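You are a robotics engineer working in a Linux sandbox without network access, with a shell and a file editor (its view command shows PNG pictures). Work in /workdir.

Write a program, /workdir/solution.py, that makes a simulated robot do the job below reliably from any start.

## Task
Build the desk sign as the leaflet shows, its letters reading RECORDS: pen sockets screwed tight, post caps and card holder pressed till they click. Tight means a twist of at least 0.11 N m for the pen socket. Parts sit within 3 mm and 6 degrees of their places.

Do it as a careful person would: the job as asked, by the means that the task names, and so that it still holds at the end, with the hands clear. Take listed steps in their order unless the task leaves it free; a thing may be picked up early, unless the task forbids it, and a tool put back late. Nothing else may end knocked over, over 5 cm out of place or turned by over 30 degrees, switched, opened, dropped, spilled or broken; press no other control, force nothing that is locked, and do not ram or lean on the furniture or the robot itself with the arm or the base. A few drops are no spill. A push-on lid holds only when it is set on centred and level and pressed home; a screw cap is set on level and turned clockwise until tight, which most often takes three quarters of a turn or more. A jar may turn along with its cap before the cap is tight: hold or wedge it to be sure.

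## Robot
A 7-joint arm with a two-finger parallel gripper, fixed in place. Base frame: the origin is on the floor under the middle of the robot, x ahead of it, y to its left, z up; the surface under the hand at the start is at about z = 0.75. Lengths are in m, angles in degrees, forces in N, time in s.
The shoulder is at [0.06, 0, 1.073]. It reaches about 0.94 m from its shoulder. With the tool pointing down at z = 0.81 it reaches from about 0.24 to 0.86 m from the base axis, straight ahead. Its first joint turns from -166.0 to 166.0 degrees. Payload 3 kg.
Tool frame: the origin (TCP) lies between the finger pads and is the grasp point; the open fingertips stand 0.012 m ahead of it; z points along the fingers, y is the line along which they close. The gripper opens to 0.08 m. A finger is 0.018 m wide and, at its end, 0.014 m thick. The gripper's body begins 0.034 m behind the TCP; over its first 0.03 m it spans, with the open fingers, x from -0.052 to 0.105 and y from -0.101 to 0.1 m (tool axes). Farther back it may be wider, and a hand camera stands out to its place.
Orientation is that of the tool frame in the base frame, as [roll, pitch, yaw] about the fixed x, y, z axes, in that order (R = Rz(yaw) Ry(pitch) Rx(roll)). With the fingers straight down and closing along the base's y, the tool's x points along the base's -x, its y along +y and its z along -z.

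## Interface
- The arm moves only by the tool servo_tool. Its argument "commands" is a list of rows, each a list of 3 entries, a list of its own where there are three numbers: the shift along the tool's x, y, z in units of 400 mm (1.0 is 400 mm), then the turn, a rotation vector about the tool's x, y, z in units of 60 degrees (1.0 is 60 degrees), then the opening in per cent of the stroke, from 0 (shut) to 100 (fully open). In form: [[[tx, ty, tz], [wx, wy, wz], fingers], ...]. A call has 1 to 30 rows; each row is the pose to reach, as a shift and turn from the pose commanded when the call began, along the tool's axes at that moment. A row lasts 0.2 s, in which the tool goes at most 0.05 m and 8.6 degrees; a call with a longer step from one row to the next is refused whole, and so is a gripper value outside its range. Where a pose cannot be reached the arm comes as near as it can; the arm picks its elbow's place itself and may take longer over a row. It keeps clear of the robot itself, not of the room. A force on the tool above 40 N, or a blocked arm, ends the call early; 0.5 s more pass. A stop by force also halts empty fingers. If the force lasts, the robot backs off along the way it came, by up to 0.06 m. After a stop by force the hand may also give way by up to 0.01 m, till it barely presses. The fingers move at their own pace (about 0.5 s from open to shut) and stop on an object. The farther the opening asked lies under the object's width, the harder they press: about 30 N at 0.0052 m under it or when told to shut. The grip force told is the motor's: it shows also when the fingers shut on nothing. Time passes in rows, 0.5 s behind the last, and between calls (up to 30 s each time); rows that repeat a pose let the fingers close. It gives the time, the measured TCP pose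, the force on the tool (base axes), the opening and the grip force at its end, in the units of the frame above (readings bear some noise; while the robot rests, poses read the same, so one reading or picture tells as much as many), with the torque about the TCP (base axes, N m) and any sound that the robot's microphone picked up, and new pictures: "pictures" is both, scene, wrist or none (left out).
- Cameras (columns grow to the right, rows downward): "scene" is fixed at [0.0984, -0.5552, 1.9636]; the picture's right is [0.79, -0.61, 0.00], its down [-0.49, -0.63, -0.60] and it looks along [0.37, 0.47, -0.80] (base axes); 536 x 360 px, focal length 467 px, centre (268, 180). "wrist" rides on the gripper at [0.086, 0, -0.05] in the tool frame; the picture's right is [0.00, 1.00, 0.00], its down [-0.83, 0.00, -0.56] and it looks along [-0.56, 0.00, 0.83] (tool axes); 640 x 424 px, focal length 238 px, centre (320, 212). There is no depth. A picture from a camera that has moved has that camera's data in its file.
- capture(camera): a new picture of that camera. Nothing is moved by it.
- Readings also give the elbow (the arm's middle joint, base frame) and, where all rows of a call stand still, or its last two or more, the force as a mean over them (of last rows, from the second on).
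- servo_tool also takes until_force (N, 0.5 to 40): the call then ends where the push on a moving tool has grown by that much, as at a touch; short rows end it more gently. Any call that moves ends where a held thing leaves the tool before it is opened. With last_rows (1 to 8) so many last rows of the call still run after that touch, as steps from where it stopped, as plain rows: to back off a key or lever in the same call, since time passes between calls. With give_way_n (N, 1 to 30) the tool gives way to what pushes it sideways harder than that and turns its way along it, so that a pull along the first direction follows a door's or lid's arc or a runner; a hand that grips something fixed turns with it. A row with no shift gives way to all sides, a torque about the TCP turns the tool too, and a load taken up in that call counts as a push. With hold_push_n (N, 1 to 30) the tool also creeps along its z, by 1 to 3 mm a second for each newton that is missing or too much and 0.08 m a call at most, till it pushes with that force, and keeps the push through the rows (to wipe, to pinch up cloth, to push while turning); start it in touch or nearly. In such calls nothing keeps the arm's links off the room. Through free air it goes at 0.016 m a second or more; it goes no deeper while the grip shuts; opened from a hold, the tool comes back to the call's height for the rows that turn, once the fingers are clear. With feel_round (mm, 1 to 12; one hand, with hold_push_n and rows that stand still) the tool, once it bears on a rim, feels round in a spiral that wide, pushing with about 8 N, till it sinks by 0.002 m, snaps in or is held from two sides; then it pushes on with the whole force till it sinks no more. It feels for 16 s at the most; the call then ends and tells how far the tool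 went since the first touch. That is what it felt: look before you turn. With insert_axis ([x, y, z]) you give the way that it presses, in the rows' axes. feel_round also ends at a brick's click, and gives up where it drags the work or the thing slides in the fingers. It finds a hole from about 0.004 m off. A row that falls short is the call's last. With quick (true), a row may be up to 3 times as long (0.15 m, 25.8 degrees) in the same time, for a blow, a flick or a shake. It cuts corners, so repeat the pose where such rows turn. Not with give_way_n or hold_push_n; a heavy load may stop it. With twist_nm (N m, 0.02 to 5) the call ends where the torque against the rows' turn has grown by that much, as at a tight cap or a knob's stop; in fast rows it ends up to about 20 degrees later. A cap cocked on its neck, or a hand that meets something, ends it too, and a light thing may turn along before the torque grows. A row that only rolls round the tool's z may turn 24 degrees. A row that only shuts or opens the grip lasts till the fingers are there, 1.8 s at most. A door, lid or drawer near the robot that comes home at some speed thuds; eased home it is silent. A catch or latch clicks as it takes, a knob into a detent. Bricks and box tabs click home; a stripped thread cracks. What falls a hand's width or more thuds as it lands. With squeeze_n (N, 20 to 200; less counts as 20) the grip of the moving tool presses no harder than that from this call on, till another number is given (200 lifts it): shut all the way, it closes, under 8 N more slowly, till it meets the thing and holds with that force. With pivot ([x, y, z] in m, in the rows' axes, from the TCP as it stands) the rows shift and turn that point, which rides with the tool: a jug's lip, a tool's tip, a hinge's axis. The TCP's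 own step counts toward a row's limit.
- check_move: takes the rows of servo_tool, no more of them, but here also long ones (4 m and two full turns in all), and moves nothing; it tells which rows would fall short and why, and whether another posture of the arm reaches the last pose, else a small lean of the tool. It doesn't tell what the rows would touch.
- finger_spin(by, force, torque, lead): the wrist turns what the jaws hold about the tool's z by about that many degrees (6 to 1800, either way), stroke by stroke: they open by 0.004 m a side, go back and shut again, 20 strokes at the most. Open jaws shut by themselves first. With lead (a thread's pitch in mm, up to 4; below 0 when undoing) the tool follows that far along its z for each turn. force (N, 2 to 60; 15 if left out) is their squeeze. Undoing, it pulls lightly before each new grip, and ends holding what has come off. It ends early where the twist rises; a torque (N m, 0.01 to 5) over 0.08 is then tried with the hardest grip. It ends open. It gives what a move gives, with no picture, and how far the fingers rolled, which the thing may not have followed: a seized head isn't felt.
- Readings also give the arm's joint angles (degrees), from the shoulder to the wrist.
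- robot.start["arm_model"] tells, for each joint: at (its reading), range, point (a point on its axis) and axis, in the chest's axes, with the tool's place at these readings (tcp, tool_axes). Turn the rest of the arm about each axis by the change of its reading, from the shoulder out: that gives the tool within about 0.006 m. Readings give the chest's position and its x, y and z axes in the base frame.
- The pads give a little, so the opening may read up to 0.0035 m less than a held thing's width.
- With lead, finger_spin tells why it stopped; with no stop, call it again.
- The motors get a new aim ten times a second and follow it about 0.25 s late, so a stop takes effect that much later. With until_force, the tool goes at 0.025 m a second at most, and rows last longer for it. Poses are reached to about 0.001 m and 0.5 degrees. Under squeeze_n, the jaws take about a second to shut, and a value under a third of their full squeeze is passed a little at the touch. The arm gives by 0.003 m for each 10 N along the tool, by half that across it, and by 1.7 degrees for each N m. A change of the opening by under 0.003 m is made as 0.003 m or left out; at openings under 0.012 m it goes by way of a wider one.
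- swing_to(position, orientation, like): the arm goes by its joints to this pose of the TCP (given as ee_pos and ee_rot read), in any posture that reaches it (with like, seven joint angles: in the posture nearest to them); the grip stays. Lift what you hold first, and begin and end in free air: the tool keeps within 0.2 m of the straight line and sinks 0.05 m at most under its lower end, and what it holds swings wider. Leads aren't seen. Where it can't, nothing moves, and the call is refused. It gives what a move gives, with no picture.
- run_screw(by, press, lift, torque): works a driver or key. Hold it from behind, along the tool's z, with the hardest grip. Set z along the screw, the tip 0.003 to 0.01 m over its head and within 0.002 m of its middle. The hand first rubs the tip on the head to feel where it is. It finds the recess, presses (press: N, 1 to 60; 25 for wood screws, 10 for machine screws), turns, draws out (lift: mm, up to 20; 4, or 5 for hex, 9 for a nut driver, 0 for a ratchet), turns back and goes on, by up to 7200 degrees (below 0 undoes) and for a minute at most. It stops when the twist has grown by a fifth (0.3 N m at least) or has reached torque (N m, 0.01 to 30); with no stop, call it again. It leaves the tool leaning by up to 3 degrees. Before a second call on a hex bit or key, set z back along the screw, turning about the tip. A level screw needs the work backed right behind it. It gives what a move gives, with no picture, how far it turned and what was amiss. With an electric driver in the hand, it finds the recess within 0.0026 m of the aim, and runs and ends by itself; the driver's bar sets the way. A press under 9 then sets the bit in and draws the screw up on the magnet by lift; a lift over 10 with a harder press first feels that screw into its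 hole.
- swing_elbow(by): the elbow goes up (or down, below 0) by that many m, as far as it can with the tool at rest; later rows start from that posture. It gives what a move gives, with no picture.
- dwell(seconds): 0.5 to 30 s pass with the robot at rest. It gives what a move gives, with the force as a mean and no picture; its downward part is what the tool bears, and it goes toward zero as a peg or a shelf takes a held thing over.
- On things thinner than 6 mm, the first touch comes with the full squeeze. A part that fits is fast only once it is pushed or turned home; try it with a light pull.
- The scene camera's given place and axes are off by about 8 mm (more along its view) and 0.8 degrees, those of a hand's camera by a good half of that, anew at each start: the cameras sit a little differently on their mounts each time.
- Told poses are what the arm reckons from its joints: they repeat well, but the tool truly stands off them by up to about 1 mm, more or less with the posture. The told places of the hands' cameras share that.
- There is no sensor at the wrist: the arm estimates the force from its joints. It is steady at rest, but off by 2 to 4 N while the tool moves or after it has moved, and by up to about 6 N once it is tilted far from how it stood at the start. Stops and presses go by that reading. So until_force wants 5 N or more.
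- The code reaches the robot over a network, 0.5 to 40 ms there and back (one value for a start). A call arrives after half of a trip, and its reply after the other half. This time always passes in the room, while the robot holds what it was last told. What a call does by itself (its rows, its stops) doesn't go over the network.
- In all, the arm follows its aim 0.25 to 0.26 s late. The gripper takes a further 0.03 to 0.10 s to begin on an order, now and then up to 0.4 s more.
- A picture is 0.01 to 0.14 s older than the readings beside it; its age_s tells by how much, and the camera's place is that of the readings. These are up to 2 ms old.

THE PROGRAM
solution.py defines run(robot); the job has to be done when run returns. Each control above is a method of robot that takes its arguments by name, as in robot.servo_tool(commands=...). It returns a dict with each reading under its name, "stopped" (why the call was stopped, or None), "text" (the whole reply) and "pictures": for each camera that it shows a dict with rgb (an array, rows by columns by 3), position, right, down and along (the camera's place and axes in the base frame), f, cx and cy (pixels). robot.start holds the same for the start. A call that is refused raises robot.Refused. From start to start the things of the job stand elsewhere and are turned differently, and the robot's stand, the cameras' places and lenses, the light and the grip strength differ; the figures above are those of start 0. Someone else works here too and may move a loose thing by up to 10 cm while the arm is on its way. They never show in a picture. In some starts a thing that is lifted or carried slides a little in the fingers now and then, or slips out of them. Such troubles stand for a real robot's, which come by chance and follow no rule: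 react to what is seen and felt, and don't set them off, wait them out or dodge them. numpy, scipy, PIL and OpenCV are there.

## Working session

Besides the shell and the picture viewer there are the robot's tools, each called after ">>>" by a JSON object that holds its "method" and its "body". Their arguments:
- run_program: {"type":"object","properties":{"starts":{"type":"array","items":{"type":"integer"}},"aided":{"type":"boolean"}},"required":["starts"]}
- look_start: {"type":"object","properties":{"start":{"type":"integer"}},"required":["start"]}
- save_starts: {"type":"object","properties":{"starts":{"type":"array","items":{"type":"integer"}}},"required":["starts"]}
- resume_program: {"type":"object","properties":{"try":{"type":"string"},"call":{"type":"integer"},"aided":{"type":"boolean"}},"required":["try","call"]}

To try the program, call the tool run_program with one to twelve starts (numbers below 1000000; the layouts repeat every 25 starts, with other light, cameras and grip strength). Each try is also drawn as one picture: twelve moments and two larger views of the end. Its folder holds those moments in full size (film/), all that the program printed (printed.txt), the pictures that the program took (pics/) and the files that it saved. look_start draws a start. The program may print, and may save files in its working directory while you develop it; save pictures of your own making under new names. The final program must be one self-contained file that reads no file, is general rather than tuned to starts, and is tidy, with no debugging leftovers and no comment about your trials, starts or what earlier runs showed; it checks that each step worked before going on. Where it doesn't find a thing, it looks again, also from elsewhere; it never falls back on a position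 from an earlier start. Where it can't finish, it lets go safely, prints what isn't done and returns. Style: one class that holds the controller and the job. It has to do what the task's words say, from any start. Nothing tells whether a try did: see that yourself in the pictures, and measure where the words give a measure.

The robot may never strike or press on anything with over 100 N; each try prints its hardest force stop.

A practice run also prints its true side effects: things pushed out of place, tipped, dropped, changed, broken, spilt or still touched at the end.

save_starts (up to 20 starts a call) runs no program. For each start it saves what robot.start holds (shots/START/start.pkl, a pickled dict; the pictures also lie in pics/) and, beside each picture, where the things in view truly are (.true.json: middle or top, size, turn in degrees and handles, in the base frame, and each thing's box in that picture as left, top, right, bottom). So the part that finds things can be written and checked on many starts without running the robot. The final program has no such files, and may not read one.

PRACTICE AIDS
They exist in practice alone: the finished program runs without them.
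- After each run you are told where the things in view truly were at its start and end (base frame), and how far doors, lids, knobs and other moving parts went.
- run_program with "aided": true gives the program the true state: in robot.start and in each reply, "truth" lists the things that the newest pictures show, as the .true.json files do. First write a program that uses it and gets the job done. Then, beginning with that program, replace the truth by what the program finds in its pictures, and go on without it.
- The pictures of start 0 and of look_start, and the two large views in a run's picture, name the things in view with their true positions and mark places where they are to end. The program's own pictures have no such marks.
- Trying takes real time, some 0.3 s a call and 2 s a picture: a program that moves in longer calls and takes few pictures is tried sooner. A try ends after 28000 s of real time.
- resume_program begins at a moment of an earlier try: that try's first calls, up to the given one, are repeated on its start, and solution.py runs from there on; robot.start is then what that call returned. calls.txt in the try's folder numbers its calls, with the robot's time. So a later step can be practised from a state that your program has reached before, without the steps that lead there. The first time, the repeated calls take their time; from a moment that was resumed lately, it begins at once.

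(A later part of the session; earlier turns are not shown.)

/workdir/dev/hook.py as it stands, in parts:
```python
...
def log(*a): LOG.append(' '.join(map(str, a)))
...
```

```bash
cd /workdir && ls -la runs/017_start1 | head; cat runs/017_start1/printed.txt | cut -c1-300 | head; sed -n 60,92p src/i_look.py; cat dev/build.py; cat dev/lg.sh; cat dev/t6.py; cat dev/off.py
```

```text
total 2420
drwxr-xr-x  4 agent agent    4096 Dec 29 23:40 .
drwxr-xr-x 40 agent agent    4096 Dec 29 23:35 ..
-rw-r--r--  1 agent agent  819253 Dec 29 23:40 calls.pkl
-rw-r--r--  1 agent agent    8948 Jan  1  1970 calls.txt
drwxr-xr-x  2 agent agent    4096 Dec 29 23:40 film
-rw-r--r--  1 agent agent 1496919 Jan  1  1970 film.png
-rw-r--r--  1 agent agent    1097 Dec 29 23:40 log.txt
drwxr-xr-x  2 agent agent    4096 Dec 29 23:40 pics
-rw-r--r--  1 agent agent     167 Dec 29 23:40 printed.txt
Traceback (most recent call last):
  File "solution.py", line 1894, in run
    (EXPERIMENT or Dev.build)(B)
    ~~~~~~~~~~~~~~~~~~~~~~~~~^^^
  File "s
calls 410 cpu 0
                blockers = self.blockers()
                self.things.append(thing)
                for view in views:
                    read(thing, view, blockers)

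    def level(self, points, grow=0.0):
        """The height of the desk, tray or plinth at the points."""
        z = np.full(points.shape[:-1], self.site[2, 3])
        for top in self.fixtures:
            if top.kind is not LEAFLET:
                half = top.kind.boxes[0, 3, :3]
                over = (np.abs(place(inverse(top.T), points)[..., :2]) < half[:2] + grow).all(-1)
                z = np.where(over, np.maximum(z, top.T[2, 3] + 2 * half[2]), z)
        return z

    def at_rest(self, thing):
        """Whether a thing could lie so: not sunk into what bears it, and not in the air."""
        boxes = boxes_of(thing)[None]
        return (middle(thing)[2] > self.level(middle(thing)) + 1 * MM and clearance(boxes, self.world(), 5 * MM)[0] < 5 * MM
                and clearance(boxes, moved_boxes(self.site, SURROUNDINGS[1:]), 0)[0] > -8 * MM)

    def search(self, views, kinds):
        """Finds the parts of these kinds that are missing and that the views show."""
        blockers = self.blockers()
        berths = [(kind, self.trays[tray].T @ T) for tray, kind, T in BERTHS]
        berths += [(seat.kind, self.plinth.T @ seat.T) for seat in self.tried if seat not in self.seated]
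        self.adopt([refined(kind, T, best_views(views, kind, T, blockers, 5), blockers)
                    for kind, T in berths if kind in kinds and self.missing(kind)], 0.3, views)
        x, y = np.meshgrid(np.arange(-600, 560, 4), np.arange(-400, 360, 4))
        points = place(self.site, np.dstack([x, y, 0 * x]) * MM)
        points[..., 2] = self.level(points) + 7 * MM
        blockers, guesses = self.blockers(), []
        for kind in filter(self.missing, kinds):
"""build.py [hook files...] [state=RUN:CALL]"""
import sys,glob,pickle,base64
s=''.join(open(f).read() for f in sorted(glob.glob('src/*.py')))
for h in sys.argv[1:]:
    if h.startswith('state='):
        run,n=h[6:].split(':'); d=glob.glob(f'runs/{run}*')[0]; X=pickle.load(open(d+'/calls.pkl','rb'))[2]
        s+='\nOFFSET = %d\n'%(int(n)+(263 if run.startswith('016') else 0))
        s+='\nSTATE = %r\n'%base64.b64encode(X['states'][int(n)]).decode()
    else: s+='\n'+open(h).read()
open('solution.py','w').write(s)
#!/bin/bash
# lg.sh RUN FROMPATTERN [lines]
f=$(ls -d runs/$1*| head -1)/log.txt
awk -v p="$2" '$0~p{s=1} s' $f | grep -v "^  File\|^    [a-z(~]\|^        " | uniq | head -${3:-60} | cut -c1-${4:-170}
import sys,time,pickle
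exec(open('dev/off.py').read())
import types; M=types.SimpleNamespace(**globals()); exec(open('dev/fake.py').read())
import warnings; warnings.simplefilter('ignore')
def scene(s):
    B=SignBuilder(make(M,s)); c=pickle.load(open(f'v/things{s}.pkl','rb')); B.site=P=c['P']
    B.fixtures=[make_thing(k,T) for k,T in zip((PLINTH,LETTER_TRAY,FITTINGS_TRAY,LEAFLET),c['fx'])]; B.things=[make_thing(KIND[n],T,sc) for n,T,sc in c['things']]
    B.plinth,B.trays=B.fixtures[0],B.fixtures[1:3]; B.haze=70
    return B
def topmap(B,c,half=130,size=320,mark=None,extra=()):
    im=np.full((size,size,3),255,np.uint8); c=place(inverse(B.site),c)/MM
    bx=[(b,(200,200,200)) for b in B.blockers(*B.things)]+[(b,(255,0,0) if t is mark else (0,0,0)) for t in B.things for b in boxes_of(t)]+[(b,(0,160,0)) for b in extra]
    for b,col in bx:
        p=place(inverse(B.site),corners(b[None]))/MM; q=((p[:,:2]-c[:2])*[1,-1]*size/2/half+size/2).astype(np.int32)
        cv2.polylines(im,[cv2.convexHull(q)],True,col,1)
    for t in B.things:
        p=place(inverse(B.site),middle(t))/MM; q=((p[:2]-c[:2])*[1,-1]*size/2/half+size/2).astype(int); cv2.putText(im,t.kind.name[-4:]+'%.0f'%((corners(boxes_of(t))[:,2].max()-.75)/MM),(int(q[0])-20,int(q[1])),0,.38,(0,0,255))
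    return im
if __name__=='__main__':
  ims=[]
  for s in map(int,sys.argv[1:]):
    B=scene(s); P=B.site
    for se in SEATS:
        k=se.kind; t0=time.time(); L=B.loose(k)[:1 if k is LETTER else 9]; opts=[(B.plan(t,se),t) for t in L]
        if not opts: print(s,k.name,'missing'); continue
        g,t=min(opts,key=lambda o:o[0].cost); where='%4.0f %4.0f %3.0f'%tuple(place(inverse(P),middle(t))/MM)
        if not np.isfinite(g.cost):
            print(s,k.name,where,'NO ROOM',brief(t.T,P),flush=True); im=topmap(B,middle(t),mark=t); cv2.putText(im,str(s),(2,14),0,.5,(255,0,255)); ims.append(im)
        elif g.rough or g.in_the_way or g.cost>(16 if k is SOCKET else 8):
            print(s,k.name,where,'cost %.1f open %.0f'%(g.cost,g.opening/MM),'rough' if g.rough else 'aside' if g.then else 'home',brief(t.T@g.T,P)[-20:],[o.kind.name for o in g.in_the_way],'%.0fs'%(time.time()-t0),flush=True)
            for j,o in enumerate(g.in_the_way): o.T=set_down(o.kind,o.T if o.kind.size[2]<.1 else SIDES[1],place(P,[.1*len([x for x in B.things if hasattr(x,'parked')])-.05,-.26,0])); o.parked=1
        t.T=P@se.T; B.seated[se]=t
  if ims: sheet(ims,4,'v/hard%s.png'%sys.argv[1])
"""exec this for offline work on a run: thaw(run, call) gives the builder's state."""
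_n=__name__; __name__='x'
exec(open('dev/rv.py').read())
for _f in ['\n'.join(open(f).read() for f in sorted(glob.glob('src/[h-z]_*.py'))), open('dev/hook.py').read()]: exec(_f)
del print; __name__=_n
def thaw(X,n):
    B=Dev.__new__(Dev); vars(B).update(Unpick(io.BytesIO(X['states'][n])).load()); B.robot=Record(calls=[]); B.clicked=False; return B
```

```bash
cd /workdir && python dev/build.py dev/hook.py && python -m pyflakes solution.py 2>&1 | head; python -c "import solution"
```

```text
python3.13: No module named pyflakes
```

>>> {"method": "run_program", "body": {"starts": [1,4,12]}}

```text
start 1: the program ran to its end; ended at 2050 s after 1190 calls; force stops 1, the hardest at 50 N; side effects: none; picture: runs/018_start1/film.png
truly, at the start (base frame, m): sign plinth middle [0.585, 0.01, 0.766], turned -90.0 degrees; letter block middle [0.759, 0.263, 0.763], turned 0.0 degrees; letter block middle [0.58, 0.335, 0.78], turned -90.0 degrees; letter block middle [0.426, 0.234, 0.772], turned 160.0 degrees; letter block middle [0.515, 0.425, 0.78], turned -90.0 degrees; letter block middle [0.58, 0.275, 0.78], turned -90.0 degrees; letter block middle [0.741, 0.355, 0.772], turned -154.0 degrees; letter block middle [0.515, 0.305, 0.78], turned -90.0 degrees; grooved post middle [0.648, 0.43, 0.802], turned -90.0 degrees; grooved post middle [0.648, 0.375, 0.802], turned -90.0 degrees; name plate middle [0.7, 0.335, 0.788], turned -90.0 degrees; red desk pen middle [0.684, -0.413, 0.834], turned -90.0 degrees; blue desk pen middle [0.685, -0.353, 0.834], turned -90.0 degrees; clip pot middle [0.514, -0.189, 0.781], turned -147.0 degrees; card pack middle [0.685, -0.25, 0.794], turned -90.0 degrees; violet inkpot middle [0.563, -0.347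, 0.791], turned -48.0 degrees
truly, at the end (base frame, m): sign plinth middle [0.582, 0.009, 0.766], turned -91.0 degrees; letter block middle [0.521, -0.03, 0.786], turned -91.0 degrees; letter block middle [0.524, 0.09, 0.786], turned -91.0 degrees; letter block middle [0.523, 0.05, 0.786], turned -91.0 degrees; letter block middle [0.523, 0.011, 0.786], turned -91.0 degrees; letter block middle [0.525, 0.13, 0.786], turned -91.0 degrees; letter block middle [0.521, -0.07, 0.786], turned -91.0 degrees; letter block middle [0.519, -0.11, 0.786], turned -92.0 degrees; grooved post middle [0.638, -0.082, 0.802], turned 89.0 degrees; grooved post middle [0.642, 0.098, 0.802], turned -91.0 degrees; name plate middle [0.64, 0.007, 0.804], turned -91.0 degrees; red desk pen middle [0.576, -0.069, 0.854], turned -91.0 degrees; blue desk pen middle [0.571, -0.118, 0.854], turned 69.0 degrees; clip pot middle [0.579, 0.136, 0.783], turned -148.0 degrees; card pack middle [0.578, 0.061, 0.804], turned 88.0 degrees; violet inkpot middle [0.576, -0.011, 0.793], turned -91.0 degrees
no blue pen is to be seen; no blue pen is to be seen; no blue pen is to be seen; no blue pen is to be seen; not done: blue pen; calls 1190 cpu 106

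start 4: the program ran to its end; ended at 1270 s after 778 calls; force stops 0; side effects: none; picture: runs/018_start4/film.png
truly, at the start (base frame, m): sign plinth middle [0.585, 0.01, 0.766], turned -90.0 degrees; letter block middle [0.733, 0.29, 0.772], turned -140.0 degrees; letter block middle [0.581, 0.339, 0.78], turned -102.0 degrees; letter block middle [0.498, 0.265, 0.78], turned -102.0 degrees; letter block middle [0.536, 0.441, 0.78], turned -102.0 degrees; letter block middle [0.568, 0.28, 0.78], turned -102.0 degrees; letter block middle [0.593, 0.398, 0.78], turned -102.0 degrees; letter block middle [0.511, 0.323, 0.78], turned -102.0 degrees; grooved post middle [0.667, 0.418, 0.802], turned -102.0 degrees; grooved post middle [0.655, 0.364, 0.802], turned -102.0 degrees; name plate middle [0.698, 0.314, 0.788], turned -102.0 degrees; red desk pen middle [0.679, -0.409, 0.834], turned -92.0 degrees; blue desk pen middle [0.682, -0.349, 0.834], turned -92.0 degrees; clip pot middle [0.587, -0.401, 0.781], turned -67.0 degrees; card pack middle [0.686, -0.247, 0.794], turned -92.0 degrees; violet inkpot middle [0.489, -0.342, 0.791], turned 118.0 degrees
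truly, at the end (base frame, m): sign plinth middle [0.583, 0.01, 0.766], turned -91.0 degrees; letter block middle [0.733, 0.29, 0.772], turned -140.0 degrees; letter block middle [0.581, 0.339, 0.78], turned -102.0 degrees; letter block middle [0.498, 0.265, 0.78], turned -102.0 degrees; letter block middle [0.536, 0.441, 0.78], turned -102.0 degrees; letter block middle [0.568, 0.28, 0.78], turned -102.0 degrees; letter block middle [0.593, 0.398, 0.78], turned -102.0 degrees; letter block middle [0.511, 0.323, 0.78], turned -102.0 degrees; grooved post middle [0.639, -0.081, 0.802], turned 89.0 degrees; grooved post middle [0.642, 0.099, 0.802], turned -91.0 degrees; name plate middle [0.64, 0.009, 0.804], turned -91.0 degrees; red desk pen middle [0.679, -0.409, 0.834], turned -92.0 degrees; blue desk pen middle [0.682, -0.349, 0.834], turned -92.0 degrees; clip pot middle [0.587, -0.401, 0.781], turned -67.0 degrees; card pack middle [0.686, -0.247, 0.794], turned -92.0 degrees; violet inkpot middle [0.489, -0.342, 0.791], turned 118.0 degrees
no name plate is to be seen; no name plate is to be seen; no name plate is to be seen; no name plate is to be seen; not done: name plate, post cap, post cap, card holder, inkpot, clip pot, card pack, letter R, ; calls 778 cpu 98

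start 12: the program ran to its end; ended at 1140 s after 673 calls; force stops 0; side effects: none; picture: runs/018_start12/film.png
truly, at the start (base frame, m): sign plinth middle [0.685, -0.04, 0.766], turned -90.0 degrees; letter block middle [0.615, 0.315, 0.78], turned -90.0 degrees; letter block middle [0.68, 0.285, 0.78], turned -90.0 degrees; letter block middle [0.512, 0.195, 0.772], turned -127.0 degrees; letter block middle [0.615, 0.375, 0.78], turned -90.0 degrees; letter block middle [0.68, 0.225, 0.78], turned -90.0 degrees; letter block middle [0.68, 0.345, 0.78], turned -90.0 degrees; letter block middle [0.615, 0.255, 0.78], turned -90.0 degrees; grooved post middle [0.748, 0.38, 0.802], turned -90.0 degrees; grooved post middle [0.748, 0.325, 0.802], turned -90.0 degrees; name plate middle [0.8, 0.285, 0.788], turned -90.0 degrees; red desk pen middle [0.778, -0.455, 0.834], turned -86.0 degrees; blue desk pen middle [0.774, -0.395, 0.834], turned -86.0 degrees; clip pot middle [0.649, -0.267, 0.781], turned 25.0 degrees; card pack middle [0.767, -0.292, 0.794], turned -86.0 degrees; violet inkpot middle [0.607, -0.403, 0.791], turned -158.0 degrees
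truly, at the end (base frame, m): sign plinth middle [0.684, -0.04, 0.766], turned -90.0 degrees; letter block middle [0.615, 0.315, 0.78], turned -90.0 degrees; letter block middle [0.68, 0.285, 0.78], turned -90.0 degrees; letter block middle [0.512, 0.195, 0.772], turned -127.0 degrees; letter block middle [0.615, 0.375, 0.78], turned -90.0 degrees; letter block middle [0.68, 0.225, 0.78], turned -90.0 degrees; letter block middle [0.68, 0.345, 0.78], turned -90.0 degrees; letter block middle [0.615, 0.255, 0.78], turned -90.0 degrees; grooved post middle [0.748, 0.38, 0.802], turned -90.0 degrees; grooved post middle [0.748, 0.325, 0.802], turned -90.0 degrees; name plate middle [0.8, 0.285, 0.788], turned -90.0 degrees; red desk pen middle [0.778, -0.455, 0.834], turned -86.0 degrees; blue desk pen middle [0.774, -0.395, 0.834], turned -86.0 degrees; clip pot middle [0.649, -0.267, 0.781], turned 25.0 degrees; card pack middle [0.767, -0.292, 0.794], turned -86.0 degrees; violet inkpot middle [0.467, -0.401, 0.777], turned -150.0 degrees
no pen socket is to be seen; there is no room to take the pen socket; no pen socket is to be seen; no pen socket is to be seen; not done: pen socket, post, post, name plate, post cap, post cap, card holder, inkpot, clip po; calls 673 cpu 87
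```

```bash
cd /workdir; dev/lg.sh 018_start1/ "STEP.* letter R" 400 150 | grep -v "^     #\|   follow\|  OVER" | head -150
```

```text
awk: fatal: cannot open file `runs/018_start1/calls.pkl/log.txt' for reading: Not a directory
```

View /workdir/runs/018_start1/film.png

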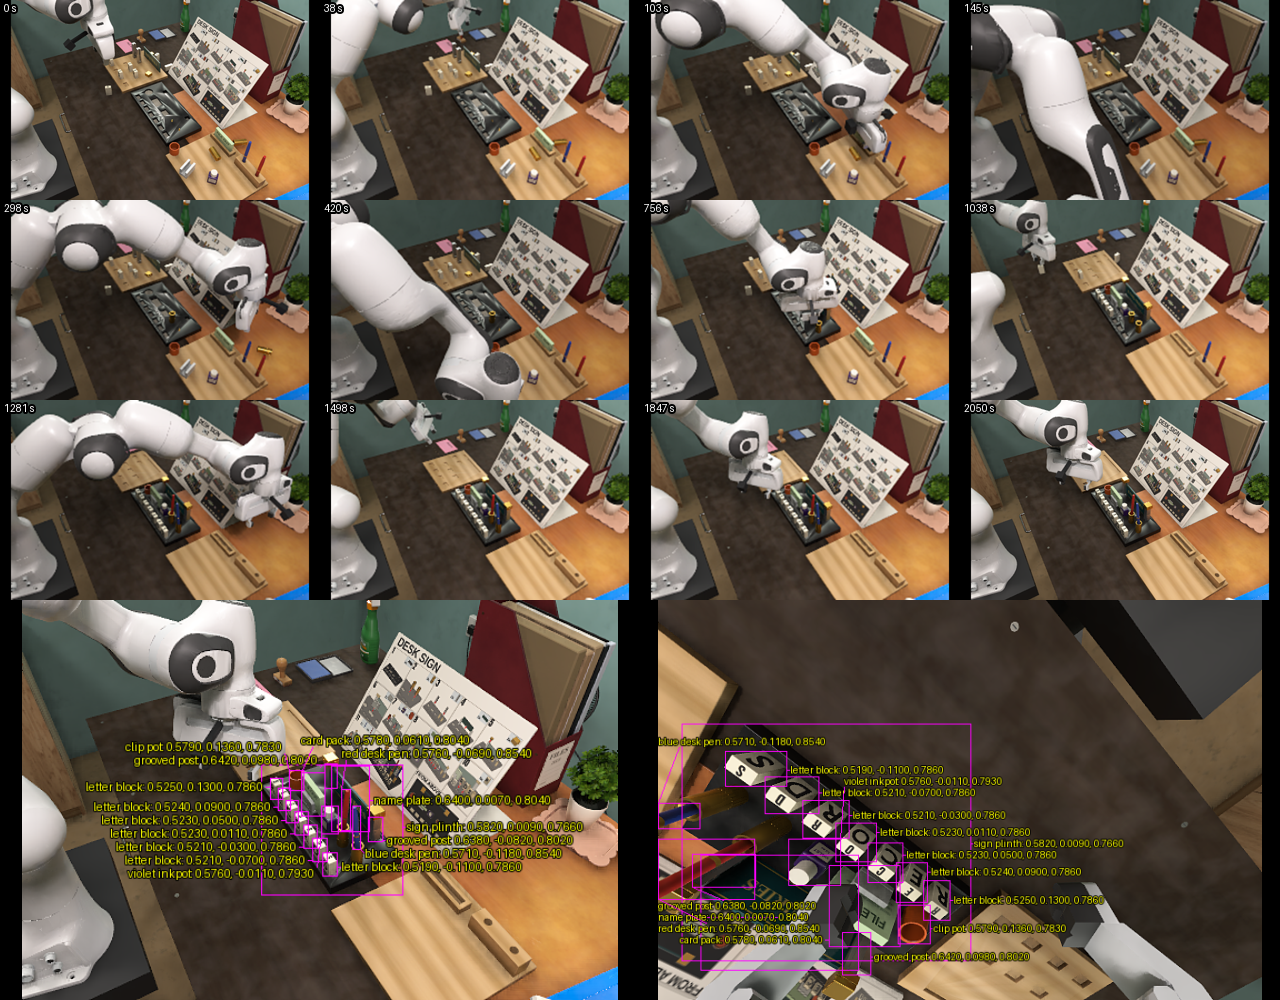

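```bash
cd /workdir && cat > dev/lg.sh <<'E'
#!/bin/bash
# lg.sh RUN FROMPATTERN [lines] [width]
f=$(ls -d runs/$1 runs/$1* 2>/dev/null | head -1)/log.txt
awk -v p="$2" '$0~p{s=1} s' $f | grep -v "^  File\|^    [a-z(~]\|^        " | uniq | head -${3:-60} | cut -c1-${4:-170}
E
dev/lg.sh 018_start1 "STEP.* letter R" 400 150 | grep  "STEP\|TAKE\|PRINT\|inserted\|misfit\|FORG\|FOUND" | head -90; echo; dev/lg.sh 018_start1 "STEP.* red pen" 60 150
```

```text
STEP #410 11 letter R
  TAKE #410 letter R (-265.5 -5.7 8.0 | 0.0 0.0 -0.1) tool (-265.5 -5.7 45.0 | 180.0 0.0 -90.1) open 32 cost 0.6 home cpu 34
   inserted #425 [0.3 0.3 0.1 | -0.2 -0.2 -0.1]
   misfit 0.14
STEP #428 12 letter E
  TAKE #428 letter E (-325.3 -5.6 8.0 | 0.0 0.0 -0.2) tool (-325.3 -5.6 45.0 | -180.0 0.0 -0.2) open 22 cost 2.8 home cpu 35
   inserted #442 [0.0 0.1 0.2 | -0.1 0.2 0.2]
   misfit 0.46
STEP #446 13 letter C
  TAKE #446 letter C (-223.9 -160.0 -0.0 | 0.0 -0.0 -109.3) tool (-223.9 -160.0 41.0 | 180.0 0.0 70.7) open 22 cost 2.0 home cpu 36
   inserted #462 [1.0 0.1 -0.5 | 0.0 -0.3 0.4]
   misfit 0.19
STEP #465 14 letter O
  TAKE #465 letter O (-415.1 -70.5 8.0 | 0.0 0.0 0.3) tool (-415.1 -70.5 53.0 | -180.0 0.0 0.3) open 22 cost 1.1 home cpu 36
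   inserted #480 [-0.0 0.1 -0.4 | 0.0 0.1 0.0]
   misfit 0.30
STEP #484 15 letter R
  TAKE #497 letter R (-254.0 151.5 13.0 | 97.6 -90.0 172.5) tool (-254.0 158.5 25.0 | 180.0 0.0 90.1) open 22 cost 13.2 aside cpu 37
STEP #514 15 letter R
  TAKE #514 letter R (-429.0 -238.8 13.0 | -153.5 -90.0 93.8) tool (-447.1 -207.7 23.4 | -180.0 30.0 120.3) open 22 cost 6.9 aside cpu 38
STEP #532 15 letter R
  TAKE #532 letter R (-440.3 -219.9 -0.0 | 0.0 -0.0 -105.5) tool (-440.3 -219.9 37.0 | -180.0 -0.0 -105.5) open 22 cost 0.9 home cpu 38
   inserted #552 [1.7 -1.0 1.3 | 0.9 0.1 0.4]
   misfit 0.16
STEP #555 16 letter D
  TAKE #555 letter D (-345.5 155.1 -0.0 | -0.0 -0.0 -64.5) tool (-345.5 155.1 37.0 | 180.0 -0.0 -64.5) open 22 cost 2.8 home cpu 39
   inserted #571 [0.8 0.1 0.9 | 0.3 -0.1 0.2]
   misfit 0.05
STEP #574 17 letter S
  TAKE #574 letter S (-295.2 -70.6 8.0 | 0.0 0.0 -0.2) tool (-292.1 -70.6 49.6 | 180.0 -15.0 179.8) open 22 cost 2.7 home cpu 39
   inserted #594 [-1.3 0.1 0.3 | -0.2 0.5 -0.2]
   misfit 0.08
STEP #597 18 red pen  
  TAKE #597 red pen None (424.7 100.9 17.8 | 0.2 -1.7 0.0) tool (421.6 100.5 121.7 | 179.8 1.7 -180.0) open 16 cost 0.7 home cpu 41
   inserted #611 [-0.1 0.3 -1.9 | -0.1 0.1 -0.1]
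   misfit 0.83
STEP #614 19 blue pen  
  TAKE #614 blue pen None (364.3 100.9 18.0 | 0.1 -1.5 0.0) tool (361.6 100.7 121.9 | -179.9 -1.5 0.0) open 16 cost 0.7 home cpu 42
   inserted #630 [-0.9 0.3 -2.3 | 0.3 0.1 0.2]
   misfit 1.18
  FORGET #633 blue pen (130.6 -14.8 40.0 | 0.0 -0.0 -1.5)
PRINT the blue pen does not seem to sit
STEP #635 19 blue pen  
  FOUND #675 blue pen 0.60 (-530.6 216.2 4.9 | 90.0 -0.0 179.8)
  FORGET #675 blue pen (-530.6 216.2 4.9 | 90.0 -0.0 179.8)
PRINT there is no room to take the blue pen
STEP #677 19 blue pen  
PRINT no blue pen is to be seen
STEP #718 19 blue pen  
PRINT no blue pen is to be seen
STEP #759 19 blue pen  
  FOUND #801 blue pen 0.66 (-530.4 222.1 4.9 | 90.0 -0.0 180.0)
  FORGET #801 blue pen (-530.4 222.1 4.9 | 90.0 -0.0 180.0)
PRINT there is no room to take the blue pen
STEP #803 19 blue pen  
PRINT no blue pen is to be seen
STEP #844 19 blue pen  
PRINT no blue pen is to be seen
STEP #887 19 blue pen  
PRINT no blue pen is to be seen

STEP #597 18 red pen  
  TAKE #597 red pen None (424.7 100.9 17.8 | 0.2 -1.7 0.0) tool (421.6 100.5 121.7 | 179.8 1.7 -180.0) open 16 cost 0.7 home cpu 41
   refit #600 red pen 0.62 (424.6 100.7 17.8 | 0.2 -1.7 0.0) [-0.1 -0.2 -0.0 | 0.0 -0.0 0.0] [0. 0.]
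     #602 servo_ until_for=9 z 121.0 F [-0.4, -1.1, 0.7] gap 23.5  
   refit #603 red pen 0.62 (424.6 100.7 17.8 | 0.2 -1.7 0.0) [0.0 0.0 0.0 | 0.0 0.0 0.0] [0. 0.]
  OVER #605
   hold #608 0.76 [0.6 -0.3 1.3 | -0.0 -0.2 -0.0]
   follow #608 plinth 0.62 [-0.4 -0.6 -0.0 | 0.0 -0.0 0.2]
   refit #608 pen socket 0.63 (76.2 -10.1 24.0 | 0.0 -0.0 -1.1) [-0.2 -0.1 0.0 | 0.0 -0.0 -0.0] [ 3.  -5.3]
   seat [-0.2 -0.1 0.0 | 0.0 0.0 0.0]
     #611 servo_ until_for=7 z 142.9 F [-0.4, -0.8, 1.7] gap 10.0  
   inserted #611 [-0.1 0.3 -1.9 | -0.1 0.1 -0.1]
   follow #614 plinth 0.62 [-0.0 -0.0 -0.0 | 0.0 -0.0 -0.1]
   refit #614 red pen 0.65 (78.4 -8.6 40.0 | 0.0 -0.0 -1.1) [2.0 1.5 -0.0 | -0.0 0.0 -0.0] [0. 0.]
   misfit 0.83
STEP #614 19 blue pen  
  TAKE #614 blue pen None (364.3 100.9 18.0 | 0.1 -1.5 0.0) tool (361.6 100.7 121.9 | -179.9 -1.5 0.0) open 16 cost 0.7 home cpu 42
   refit #618 blue pen 0.69 (364.0 100.4 18.0 | 0.1 -1.5 0.0) [-0.3 -0.5 0.0 | 0.0 0.0 0.0] [0. 0.]
     #620 servo_ until_for=9 z 122.1 F [0.5, -0.4, 2.7] gap 24.0  
   refit #621 blue pen 0.80 (365.3 100.4 18.0 | 0.1 -1.5 0.0) [1.3 0.0 0.0 | 0.0 0.0 0.0] [0. 0.]
  OVER #624
   hold #627 0.88 [1.1 -0.9 2.1 | 0.4 0.1 0.0]
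   follow #627 plinth 0.53 [0.3 0.8 -0.0 | -0.0 0.0 -0.2]
   refit #627 pen socket 0.66 (129.8 -10.4 24.0 | 0.0 -0.0 -1.4) [-0.9 0.5 -0.0 | -0.0 -0.0 0.0] [-0.5 -7.5]
   seat [-0.9 0.5 -0.0 | 0.0 0.0 0.0]
     #630 servo_ until_for=7 z 144.4 F [-0.6, 0.5, 2.8] gap 10.0  
   inserted #630 [-0.9 0.3 -2.3 | 0.3 0.1 0.2]
   follow #633 plinth 0.53 [0.3 -0.1 -0.0 | 0.0 0.0 -0.1]
   refit #633 blue pen 0.37 (130.6 -14.8 40.0 | 0.0 -0.0 -1.5) [-0.3 -3.5 0.0 | 0.0 -0.0 -0.0] [0. 0.]
   misfit 1.18
  FORGET #633 blue pen (130.6 -14.8 40.0 | 0.0 -0.0 -1.5)
PRINT the blue pen does not seem to sit
STEP #635 19 blue pen  
     #637 servo_  z 179.6 F [0.4, -0.5, 2.2] gap 80.0 row 4: the force on the tool passed its limit at 50 N (the readings are from after the stop) {'s
     #638 servo_  z 178.7 F [-0.6, -1.0, 2.2] gap 80.0  {'stops so far': '1, the hardest at 50 N'}
     #639 servo_  z 134.4 F [-1.7, -0.9, 1.4] gap 80.0  {'stops so far': '1, the hardest at 50 N'}
     #641 servo_  z 149.6 F [-0.3, -0.3, 1.7] gap 80.0  {'stops so far': '1, the hardest at 50 N'}
   follow #642 plinth 0.56 [-0.3 -0.4 -0.0 | 0.0 0.0 0.2]
   follow #642 tray 0.00 [0.0 0.0 0.0 | 0.0 0.0 0.0]
   follow #642 tray 0.71 [-0.3 -0.7 -0.0 | 0.0 0.0 0.2]
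     #643 servo_  z 159.8 F [-1.0, -0.8, 2.9] gap 80.0  {'stops so far': '1, the hardest at 50 N'}
     #645 servo_  z 159.5 F [-1.7, 0.0, 2.1] gap 80.0  {'stops so far': '1, the hardest at 50 N'}
     #646 servo_  z 159.6 F [-1.7, 0.0, 2.6] gap 80.0  {'stops so far': '1, the hardest at 50 N'}
     #648 servo_  z 159.2 F [0.1, -0.2, 2.4] gap 80.0  {'stops so far': '1, the hardest at 50 N'}
     #649 servo_  z 159.2 F [0.6, -0.3, 2.8] gap 80.0  {'stops so far': '1, the hardest at 50 N'}
     #651 servo_  z 159.4 F [0.1, 0.1, 1.1] gap 80.0  {'stops so far': '1, the hardest at 50 N'}
     #653 servo_  z 158.8 F [-0.2, 0.5, 0.9] gap 80.0  {'stops so far': '1, the hardest at 50 N'}
     #655 servo_  z 160.4 F [0.6, 1.5, 1.0] gap 80.0  {'stops so far': '1, the hardest at 50 N'}
     #657 servo_  z 160.8 F [0.2, -0.2, 1.8] gap 80.0  {'stops so far': '1, the hardest at 50 N'}
     #658 servo_  z 160.0 F [0.3, -0.4, 1.5] gap 80.0  {'stops so far': '1, the hardest at 50 N'}
     #660 servo_  z 159.3 F [-0.5, -0.3, 1.9] gap 80.0  {'stops so far': '1, the hardest at 50 N'}
     #661 servo_  z 159.6 F [-0.9, -0.6, 0.9] gap 80.0  {'stops so far': '1, the hardest at 50 N'}
     #663 servo_  z 159.1 F [0.9, 0.2, 1.4] gap 80.0  {'stops so far': '1, the hardest at 50 N'}
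     #664 servo_  z 160.2 F [1.4, 0.1, 1.7] gap 80.0  {'stops so far': '1, the hardest at 50 N'}
     #666 servo_  z 159.8 F [0.3, -0.5, -0.3] gap 80.0  {'stops so far': '1, the hardest at 50 N'}
     #667 servo_  z 143.1 F [0.6, -0.1, -0.2] gap 80.0  {'stops so far': '1, the hardest at 50 N'}
     #669 servo_  z 143.8 F [-0.2, 0.8, -0.3] gap 80.0  {'stops so far': '1, the hardest at 50 N'}
     #671 servo_  z 159.9 F [-1.0, 0.1, 0.1] gap 80.0  {'stops so far': '1, the hardest at 50 N'}
     #673 servo_  z 159.4 F [0.3, -0.1, 2.6] gap 80.0  {'stops so far': '1, the hardest at 50 N'}
     #674 servo_  z 159.4 F [0.3, -0.2, 2.6] gap 80.0  {'stops so far': '1, the hardest at 50 N'}
```

```bash
cd /workdir && dev/lg.sh 018_start4 "STEP.* name plate" 28 170; echo ------; dev/lg.sh 018_start12 "SURVEY" 400 170 | grep -v "   follow" | head -90
```

```text
STEP #203 4 name plate  
  TAKE #203 name plate None (-304.9 111.8 8.0 | 0.0 0.0 -12.2) tool (-284.4 107.4 42.0 | -180.0 0.0 -12.2) open 11 cost 0.3 home cpu 23
   refit #207 name plate 0.78 (-304.5 112.1 8.0 | 0.0 0.0 -12.0) [0.4 0.3 0.0 | 0.0 -0.0 0.2] [0. 0.]
     #209 servo_ until_for=9 z 41.9 F [0.0, -1.0, 3.2] gap 16.9  
   refit #210 name plate 0.75 (-304.6 112.3 8.0 | 0.0 0.0 -11.9) [-0.1 0.2 -0.0 | -0.0 -0.0 0.0] [0. 0.]
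  OVER #212
   hold #214 0.64 [-0.2 0.5 -1.2 | 0.1 -0.6 0.2]
   follow #214 plinth 0.63 [0.2 0.0 0.0 | 0.0 0.0 -0.3]
   refit #214 post 0.70 (-88.0 57.3 8.0 | 0.0 0.0 -1.3) [0.0 0.0 0.0 | 0.0 0.0 0.0] [ 6.4 -0.1]
   refit #214 post 0.75 (90.8 54.2 8.0 | -0.0 -0.0 179.5) [0.5 0.0 0.0 | -0.0 -0.0 1.1] [ 6.7 -0. ]
   seat [0.3 -0.1 0.0 | 0.0 0.0 0.0]
     #217 servo_ until_for=7 z 87.7 F [1.0, -1.0, 1.2] gap 5.0  
     #218 servo_ until_for=7 z 57.6 F [-1.3, -0.5, 6.3] gap 5.0  
   inserted #218 [0.2 0.7 0.8 | 0.5 0.4 0.3]
   follow #222 plinth 0.57 [0.2 -0.2 0.0 | 0.0 0.0 0.1]
   refit #222 name plate 0.89 (-2.8 55.6 24.0 | 0.0 0.0 -0.9) [-3.9 -0.1 -0.0 | 0.0 -0.0 -0.0] [0. 0.]
   misfit 1.31
  FORGET #222 name plate (-2.8 55.6 24.0 | 0.0 0.0 -0.9)
PRINT the name plate does not seem to sit
STEP #224 4 name plate  
   follow #232 plinth 0.57 [-0.3 0.1 -0.0 | 0.0 -0.0 0.1]
   follow #232 tray 0.66 [1.1 1.0 -0.0 | 0.0 0.0 0.0]
   follow #232 tray 0.00 [0.0 0.0 0.0 | 0.0 0.0 0.0]
   follow #264 plinth 0.51 [0.7 0.2 -0.0 | 0.0 0.0 0.3]
   follow #264 tray 0.64 [-0.9 -0.8 -0.0 | 0.0 0.0 -0.1]
   follow #264 tray 0.63 [0.4 0.0 -0.0 | -0.0 -0.0 0.0]
  SEEK #264 name plate 1 -> 1
PRINT no name plate is to be seen
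------
SURVEY #50 plinth [ 0.6844 -0.0388  0.75  ] -89.87 d pack:0.86 ed pen:0.82 ue pen:0.77 letter:0.76 letter:0.75 letter:0.74 letter:0.74 letter:0.73 letter:0.68 post:0.64 p
STEP #50 0 pen socket  
   refit #54 pen socket 0.80 (405.6 27.7 24.9 | -90.0 0.0 -115.9) [0.7 0.3 0.0 | -0.0 -0.0 0.4] [ 0.6 -0.3]
  TAKE #54 inkpot None (363.1 -78.6 14.0 | -0.0 -0.0 112.5) tool (363.1 -78.6 42.0 | -180.0 0.0 -67.5) open 29 cost 3.0 aside cpu 19
   refit #57 inkpot 0.88 (363.4 -78.7 14.0 | -0.0 -0.0 113.3) [0.3 -0.1 0.0 | 0.0 0.0 0.8] 
     #59 servo_ until_for=9 z 41.5 F [0.1, 0.0, -0.5] gap 37.3  
   refit #60 inkpot 0.70 (363.4 -79.2 14.0 | -0.0 -0.0 112.5) [0.1 -0.4 -0.0 | 0.0 -0.0 -0.7] 
   hold #65 0.58 [0.2 1.2 0.1 | -0.0 -0.5 -0.1]
     #67 servo_ until_for=6 z 27.8 F [-0.3, -0.4, 0.0] gap 24.0 row 10: touch 
   refit #70 inkpot 0.79 (359.9 -219.0 0.0 | -0.0 -0.0 120.5) [-0.6 0.6 0.0 | 0.0 0.0 0.6] 
STEP #70 0 pen socket  
  TAKE #70 pen socket   (405.6 27.7 24.9 | -90.0 0.0 -115.9) tool (425.9 14.4 36.5 | 165.0 0.0 154.1) open 28 cost 13.8 aside cpu 20
   refit #73 pen socket 0.61 (406.5 29.3 24.9 | -90.0 0.0 -115.9) [0.8 1.5 0.0 | -0.0 -0.0 -0.1] [ 1.  -1.1]
     #75 servo_ until_for=9 z 35.8 F [0.1, -0.7, -0.2] gap 32.0  
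   refit #76 pen socket 0.53 (406.7 29.2 24.9 | -90.0 0.0 -114.9) [0.4 0.4 0.0 | -0.0 -0.0 1.1] [ 1.3 -1.8]
   hold #82 0.48 [0.2 0.1 0.4 | 0.0 -0.8 0.4]
     #84 servo_ until_for=6 z 23.4 F [-0.6, 0.2, 0.2] gap 21.4 row 11: touch 
   refit #87 pen socket 0.56 (459.1 -207.5 10.9 | -90.0 -15.0 -120.5) [0.2 0.4 0.0 | -0.0 -0.0 -0.3] [ 1.7 -3.4]
STEP #87 0 pen socket  
  TAKE #87 pen socket   (459.1 -207.5 10.9 | -90.0 -15.0 -120.5) tool (491.8 -226.7 21.3 | -180.0 30.0 -30.5) open 28 cost 6.9 aside cpu 20
   refit #92 pen socket 0.61 (458.4 -207.0 10.9 | -90.0 -15.0 -120.5) [-0.7 0.5 -0.0 | 0.0 0.0 -0.0] [ 1.6 -4.1]
     #94 servo_ until_for=9 z 21.3 F [0.1, 0.8, 0.0] gap 36.5  
   refit #95 pen socket 0.71 (462.0 -204.2 10.9 | -90.0 -15.0 -125.2) [2.6 1.1 0.0 | -0.0 -0.0 -4.7] [ 1.5 -4.9]
   hold #101 0.59 [-3.1 -0.3 9.7 | -0.2 11.6 -0.3]
     #103 servo_ until_for=6 z 46.2 F [0.5, -0.1, -0.9] gap 21.6  
   refit #106 pen socket 0.69 (479.7 -232.1 -0.0 | 0.0 -0.0 -0.1) [0.0 -12.0 -0.0 | -0.0 0.0 -0.0] [ 1.7 -6.2]
STEP #106 0 pen socket  
  TAKE #106 pen socket   (479.7 -232.1 -0.0 | 0.0 -0.0 -0.1) tool (479.7 -232.1 24.0 | -180.0 -0.0 44.9) open 28 cost 0.0 home cpu 21
   refit #110 pen socket 0.60 (481.1 -229.9 -0.0 | 0.0 -0.0 -0.1) [1.4 2.1 0.0 | -0.0 0.0 -0.0] [ 2.1 -6.4]
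     #112 servo_ until_for=9 z 23.9 F [0.2, 0.6, -0.2] gap 35.5  
   refit #113 pen socket 0.50 (481.4 -229.6 -0.0 | -0.0 0.0 -0.1) [0.3 0.3 0.0 | -0.0 0.0 0.0] [ 2.3 -6.8]
  OVER #115
   hold #119 0.60 [1.1 0.1 1.3 | 0.1 0.9 0.0]
   seat [0.0 -0.1 0.0 | -0.0 -0.0 0.0]
     #122 servo_ until_for=7 z 52.3 F [0.7, -0.2, 0.8] gap 22.4 row 9: touch 
   inserted #122 [0.7 -0.3 2.7 | 0.1 0.0 -0.0]
     #124 finger by=1080 force=15 torque=0.16 lead=1.25 z 51.6 F [0.2, -0.2, 0.9] gap 35.0  {'fingers rolled': 1080.0, 'strokes': 7}
     #125 finger by=1080 force=15 torque=0.16 lead=1.25 z 50.9 F [-0.5, -1.0, 1.9] gap 34.7 the twist at the wrist rose to the torque asked for {'fingers rolled': 352.0, 
STEP #128 1 pen socket  
   refit #131 pen socket 0.66 (338.2 136.6 10.9 | 90.0 -0.0 89.9) [0.0 0.3 0.0 | 0.0 -0.0 -1.2] [ 0.6 -0.3]
  FORGET #131 pen socket (338.2 136.6 10.9 | 90.0 -0.0 89.9)
PRINT there is no room to take the pen socket
STEP #133 1 pen socket  
  FOUND #144 pen socket 0.61 (338.1 136.4 10.9 | 90.0 -0.0 90.2)
  SEEK #144 pen socket 1 -> 0
   refit #148 pen socket 0.61 (386.3 136.8 10.9 | -90.0 -0.0 90.0) [0.2 0.2 -0.0 | -0.0 -0.0 -0.1] [ 0.5 -0.2]
  FORGET #148 pen socket (338.3 136.7 10.9 | 90.0 -0.0 90.0)
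PRINT there is no room to take the pen socket
STEP #150 1 pen socket  
  FOUND #161 pen socket 0.60 (338.0 137.1 10.9 | 90.0 -0.0 89.0)
  SEEK #161 pen socket 1 -> 0
   refit #166 pen socket 0.66 (386.1 136.4 10.9 | -90.0 -0.0 89.8) [0.1 -0.1 -0.0 | -0.0 -0.0 0.8] [ 0.5 -0.3]
  FORGET #166 pen socket (338.1 136.6 10.9 | 90.0 -0.0 89.8)
PRINT there is no room to take the pen socket
STEP #168 1 pen socket  
  SEEK #218 pen socket 1 -> 1
PRINT no pen socket is to be seen
STEP #220 1 pen socket  
  SEEK #260 pen socket 1 -> 1
PRINT no pen socket is to be seen
STEP #262 1 pen socket  
  SEEK #306 pen socket 1 -> 1
PRINT no pen socket is to be seen
STEP #308 1 pen socket  
  SEEK #348 pen socket 1 -> 1
PRINT no pen socket is to be seen
STEP #350 1 pen socket  
  SEEK #389 pen socket 1 -> 1
PRINT no pen socket is to be seen
STEP #391 1 pen socket  
  SEEK #431 pen socket 1 -> 1
PRINT no pen socket is to be seen
STEP #433 1 pen socket  
  SEEK #475 pen socket 1 -> 1
PRINT no pen socket is to be seen
STEP #477 1 pen socket  
  SEEK #521 pen socket 1 -> 1
PRINT no pen socket is to be seen
STEP #523 1 pen socket  
  FOUND #564 pen socket 0.87 (-349.6 115.9 8.1 | 94.3 0.0 173.1)
  SEEK #564 pen socket 1 -> 0
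   refit #568 pen socket 0.87 (-343.8 163.4 4.5 | -85.7 0.0 173.1) [0.0 0.0 0.0 | 0.0 0.0 0.0] [0. 0.]
   refit #573 pen socket 0.62 (-341.6 156.8 4.5 | -85.7 0.0 170.3) [1.0 -6.5 -0.0 | 0.0 0.0 -2.8] [ 0.  -0.1]
  FORGET #573 pen socket (-349.7 109.6 8.1 | 94.3 0.0 170.3)
PRINT there is no room to take the pen socket
STEP #575 1 pen socket  
  SEEK #622 pen socket 1 -> 1
PRINT no pen socket is to be seen
STEP #624 1 pen socket  
  SEEK #671 pen socket 1 -> 1
```

```bash
cd /workdir && cat dev/rv.py; rm -f v/a.png; python dev/rv.py 018_start1 full=1 614 633
```

```text
"""rv.py RUN [half=mm] N N ... : the pictures of those calls, cut round the fitted thing, with the fit drawn."""
import sys,pickle,glob,os
for f in sorted(glob.glob('src/[a-g]_*.py')): exec(compile(open(f).read(),f,'exec'))
from PIL import Image
KIND={k.name:k for k in PARTS}
def rundir(n): 
    g=glob.glob(f'runs/{n}*' if '_' not in n else f'runs/{n}'); return g[0]
def load_run(n):
    d=rundir(n); D=pickle.load(open(d+'/calls.pkl','rb')); start,calls=D[:2]
    files=sorted(glob.glob(d+'/pics/*.png'),key=lambda f:int(os.path.basename(f).split('_')[0])); files=[f for f in files if not os.path.basename(f).startswith('000')]
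    it=iter(files[len(files)-sum(len(r['pictures']) for _,_,r in calls):])
    for name,k,r in calls:
        for c,p in r['pictures'].items(): p['file']=next(it)
    return start,calls,(D[2] if len(D)>2 else {})
def view_of(calls,n,mount=np.eye(4)):
    p=dict(calls[n-1][2]['pictures']['wrist']); p['rgb']=np.array(Image.open(p['file']).convert('RGB'))
    r=[c[2] for c in calls[:n] if c[0]!='capture'][-1]
    v=make_view(p,pose(r['ee_pos'],Rotation.from_euler('xyz',r['ee_rot'],degrees=True).as_matrix()),r['finger_gap']); v.T=v.told@mount; return v
def crop(v,X,half,size=320,gam=.8):
    c=project(v,np.array(X)); d=norm(np.array(X)-v.T[:3,3]); h=half*MM*v.f/d; s=size/2/h
    M=np.array([[-s,0,size/2+s*c[0]],[0,-s,size/2+s*c[1]]])
    im=cv2.warpAffine(v.rgb,M,(size,size),flags=cv2.INTER_CUBIC).clip(0,255)
    return (255*(im/255)**gam).astype(np.uint8),M
def dots(im,M,sh,T,v,col=(255,0,255),blockers=NO_BOXES):
    for p in edges_in_view(sh,T,v,blockers).pixels: cv2.circle(im,tuple(np.round(M@[*p,1]).astype(int).tolist()),1 if len(im)>330 else 0,col,-1)
def sheet(ims,cols,out='v/a.png'):
    ims=list(ims)
    while len(ims)%cols: ims.append(np.zeros_like(ims[0]))
    Image.fromarray(np.vstack([np.hstack(ims[k:k+cols]) for k in range(0,len(ims),cols)])).save(out)
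if __name__=='__main__':
    start,calls,X=load_run(sys.argv[1]); a=sys.argv[2:]; o=dict(x.split('=') for x in a if '=' in x); ims=[]
    size=int(o.get('size',320))
    for n in [int(x) for x in a if '=' not in x]:
        v=view_of(calls,n,X.get('mount',np.eye(4))); tr=[t for t in X.get('trace',[]) if t[0]==n]
        if o.get('full'): im=np.ascontiguousarray(v.rgb[::-1,::-1]); M=np.array([[-1,0,639],[0,-1,423.]])
        else: im,M=crop(v,place(tr[0][2],KIND[tr[0][1]].centre) if tr and tr[0][1] in KIND else v.tool[:3,3],float(o.get('half',50)),size)
        for _,name,T in tr*int(o.get('dots',1)): dots(im,M,KIND.get(name,PLINTH),T,v,(255,0,255) if name in KIND else (0,255,0))
        cv2.putText(im,str(n),(2,12),0,.45,(0,255,255)); ims.append(im)
    sheet(ims,min(len(ims),int(o.get('cols',2 if o.get('full') else 1280//size))))
```

```bash
cd /workdir && rm -f v/a.png; python dev/rv.py 018_start1 half=80 size=420 cols=3 608 614 627 633 642 && cp v/a.png v/b.png; python dev/rv.py 018_start4 full=1 214 222
```

```text
(no output)
```

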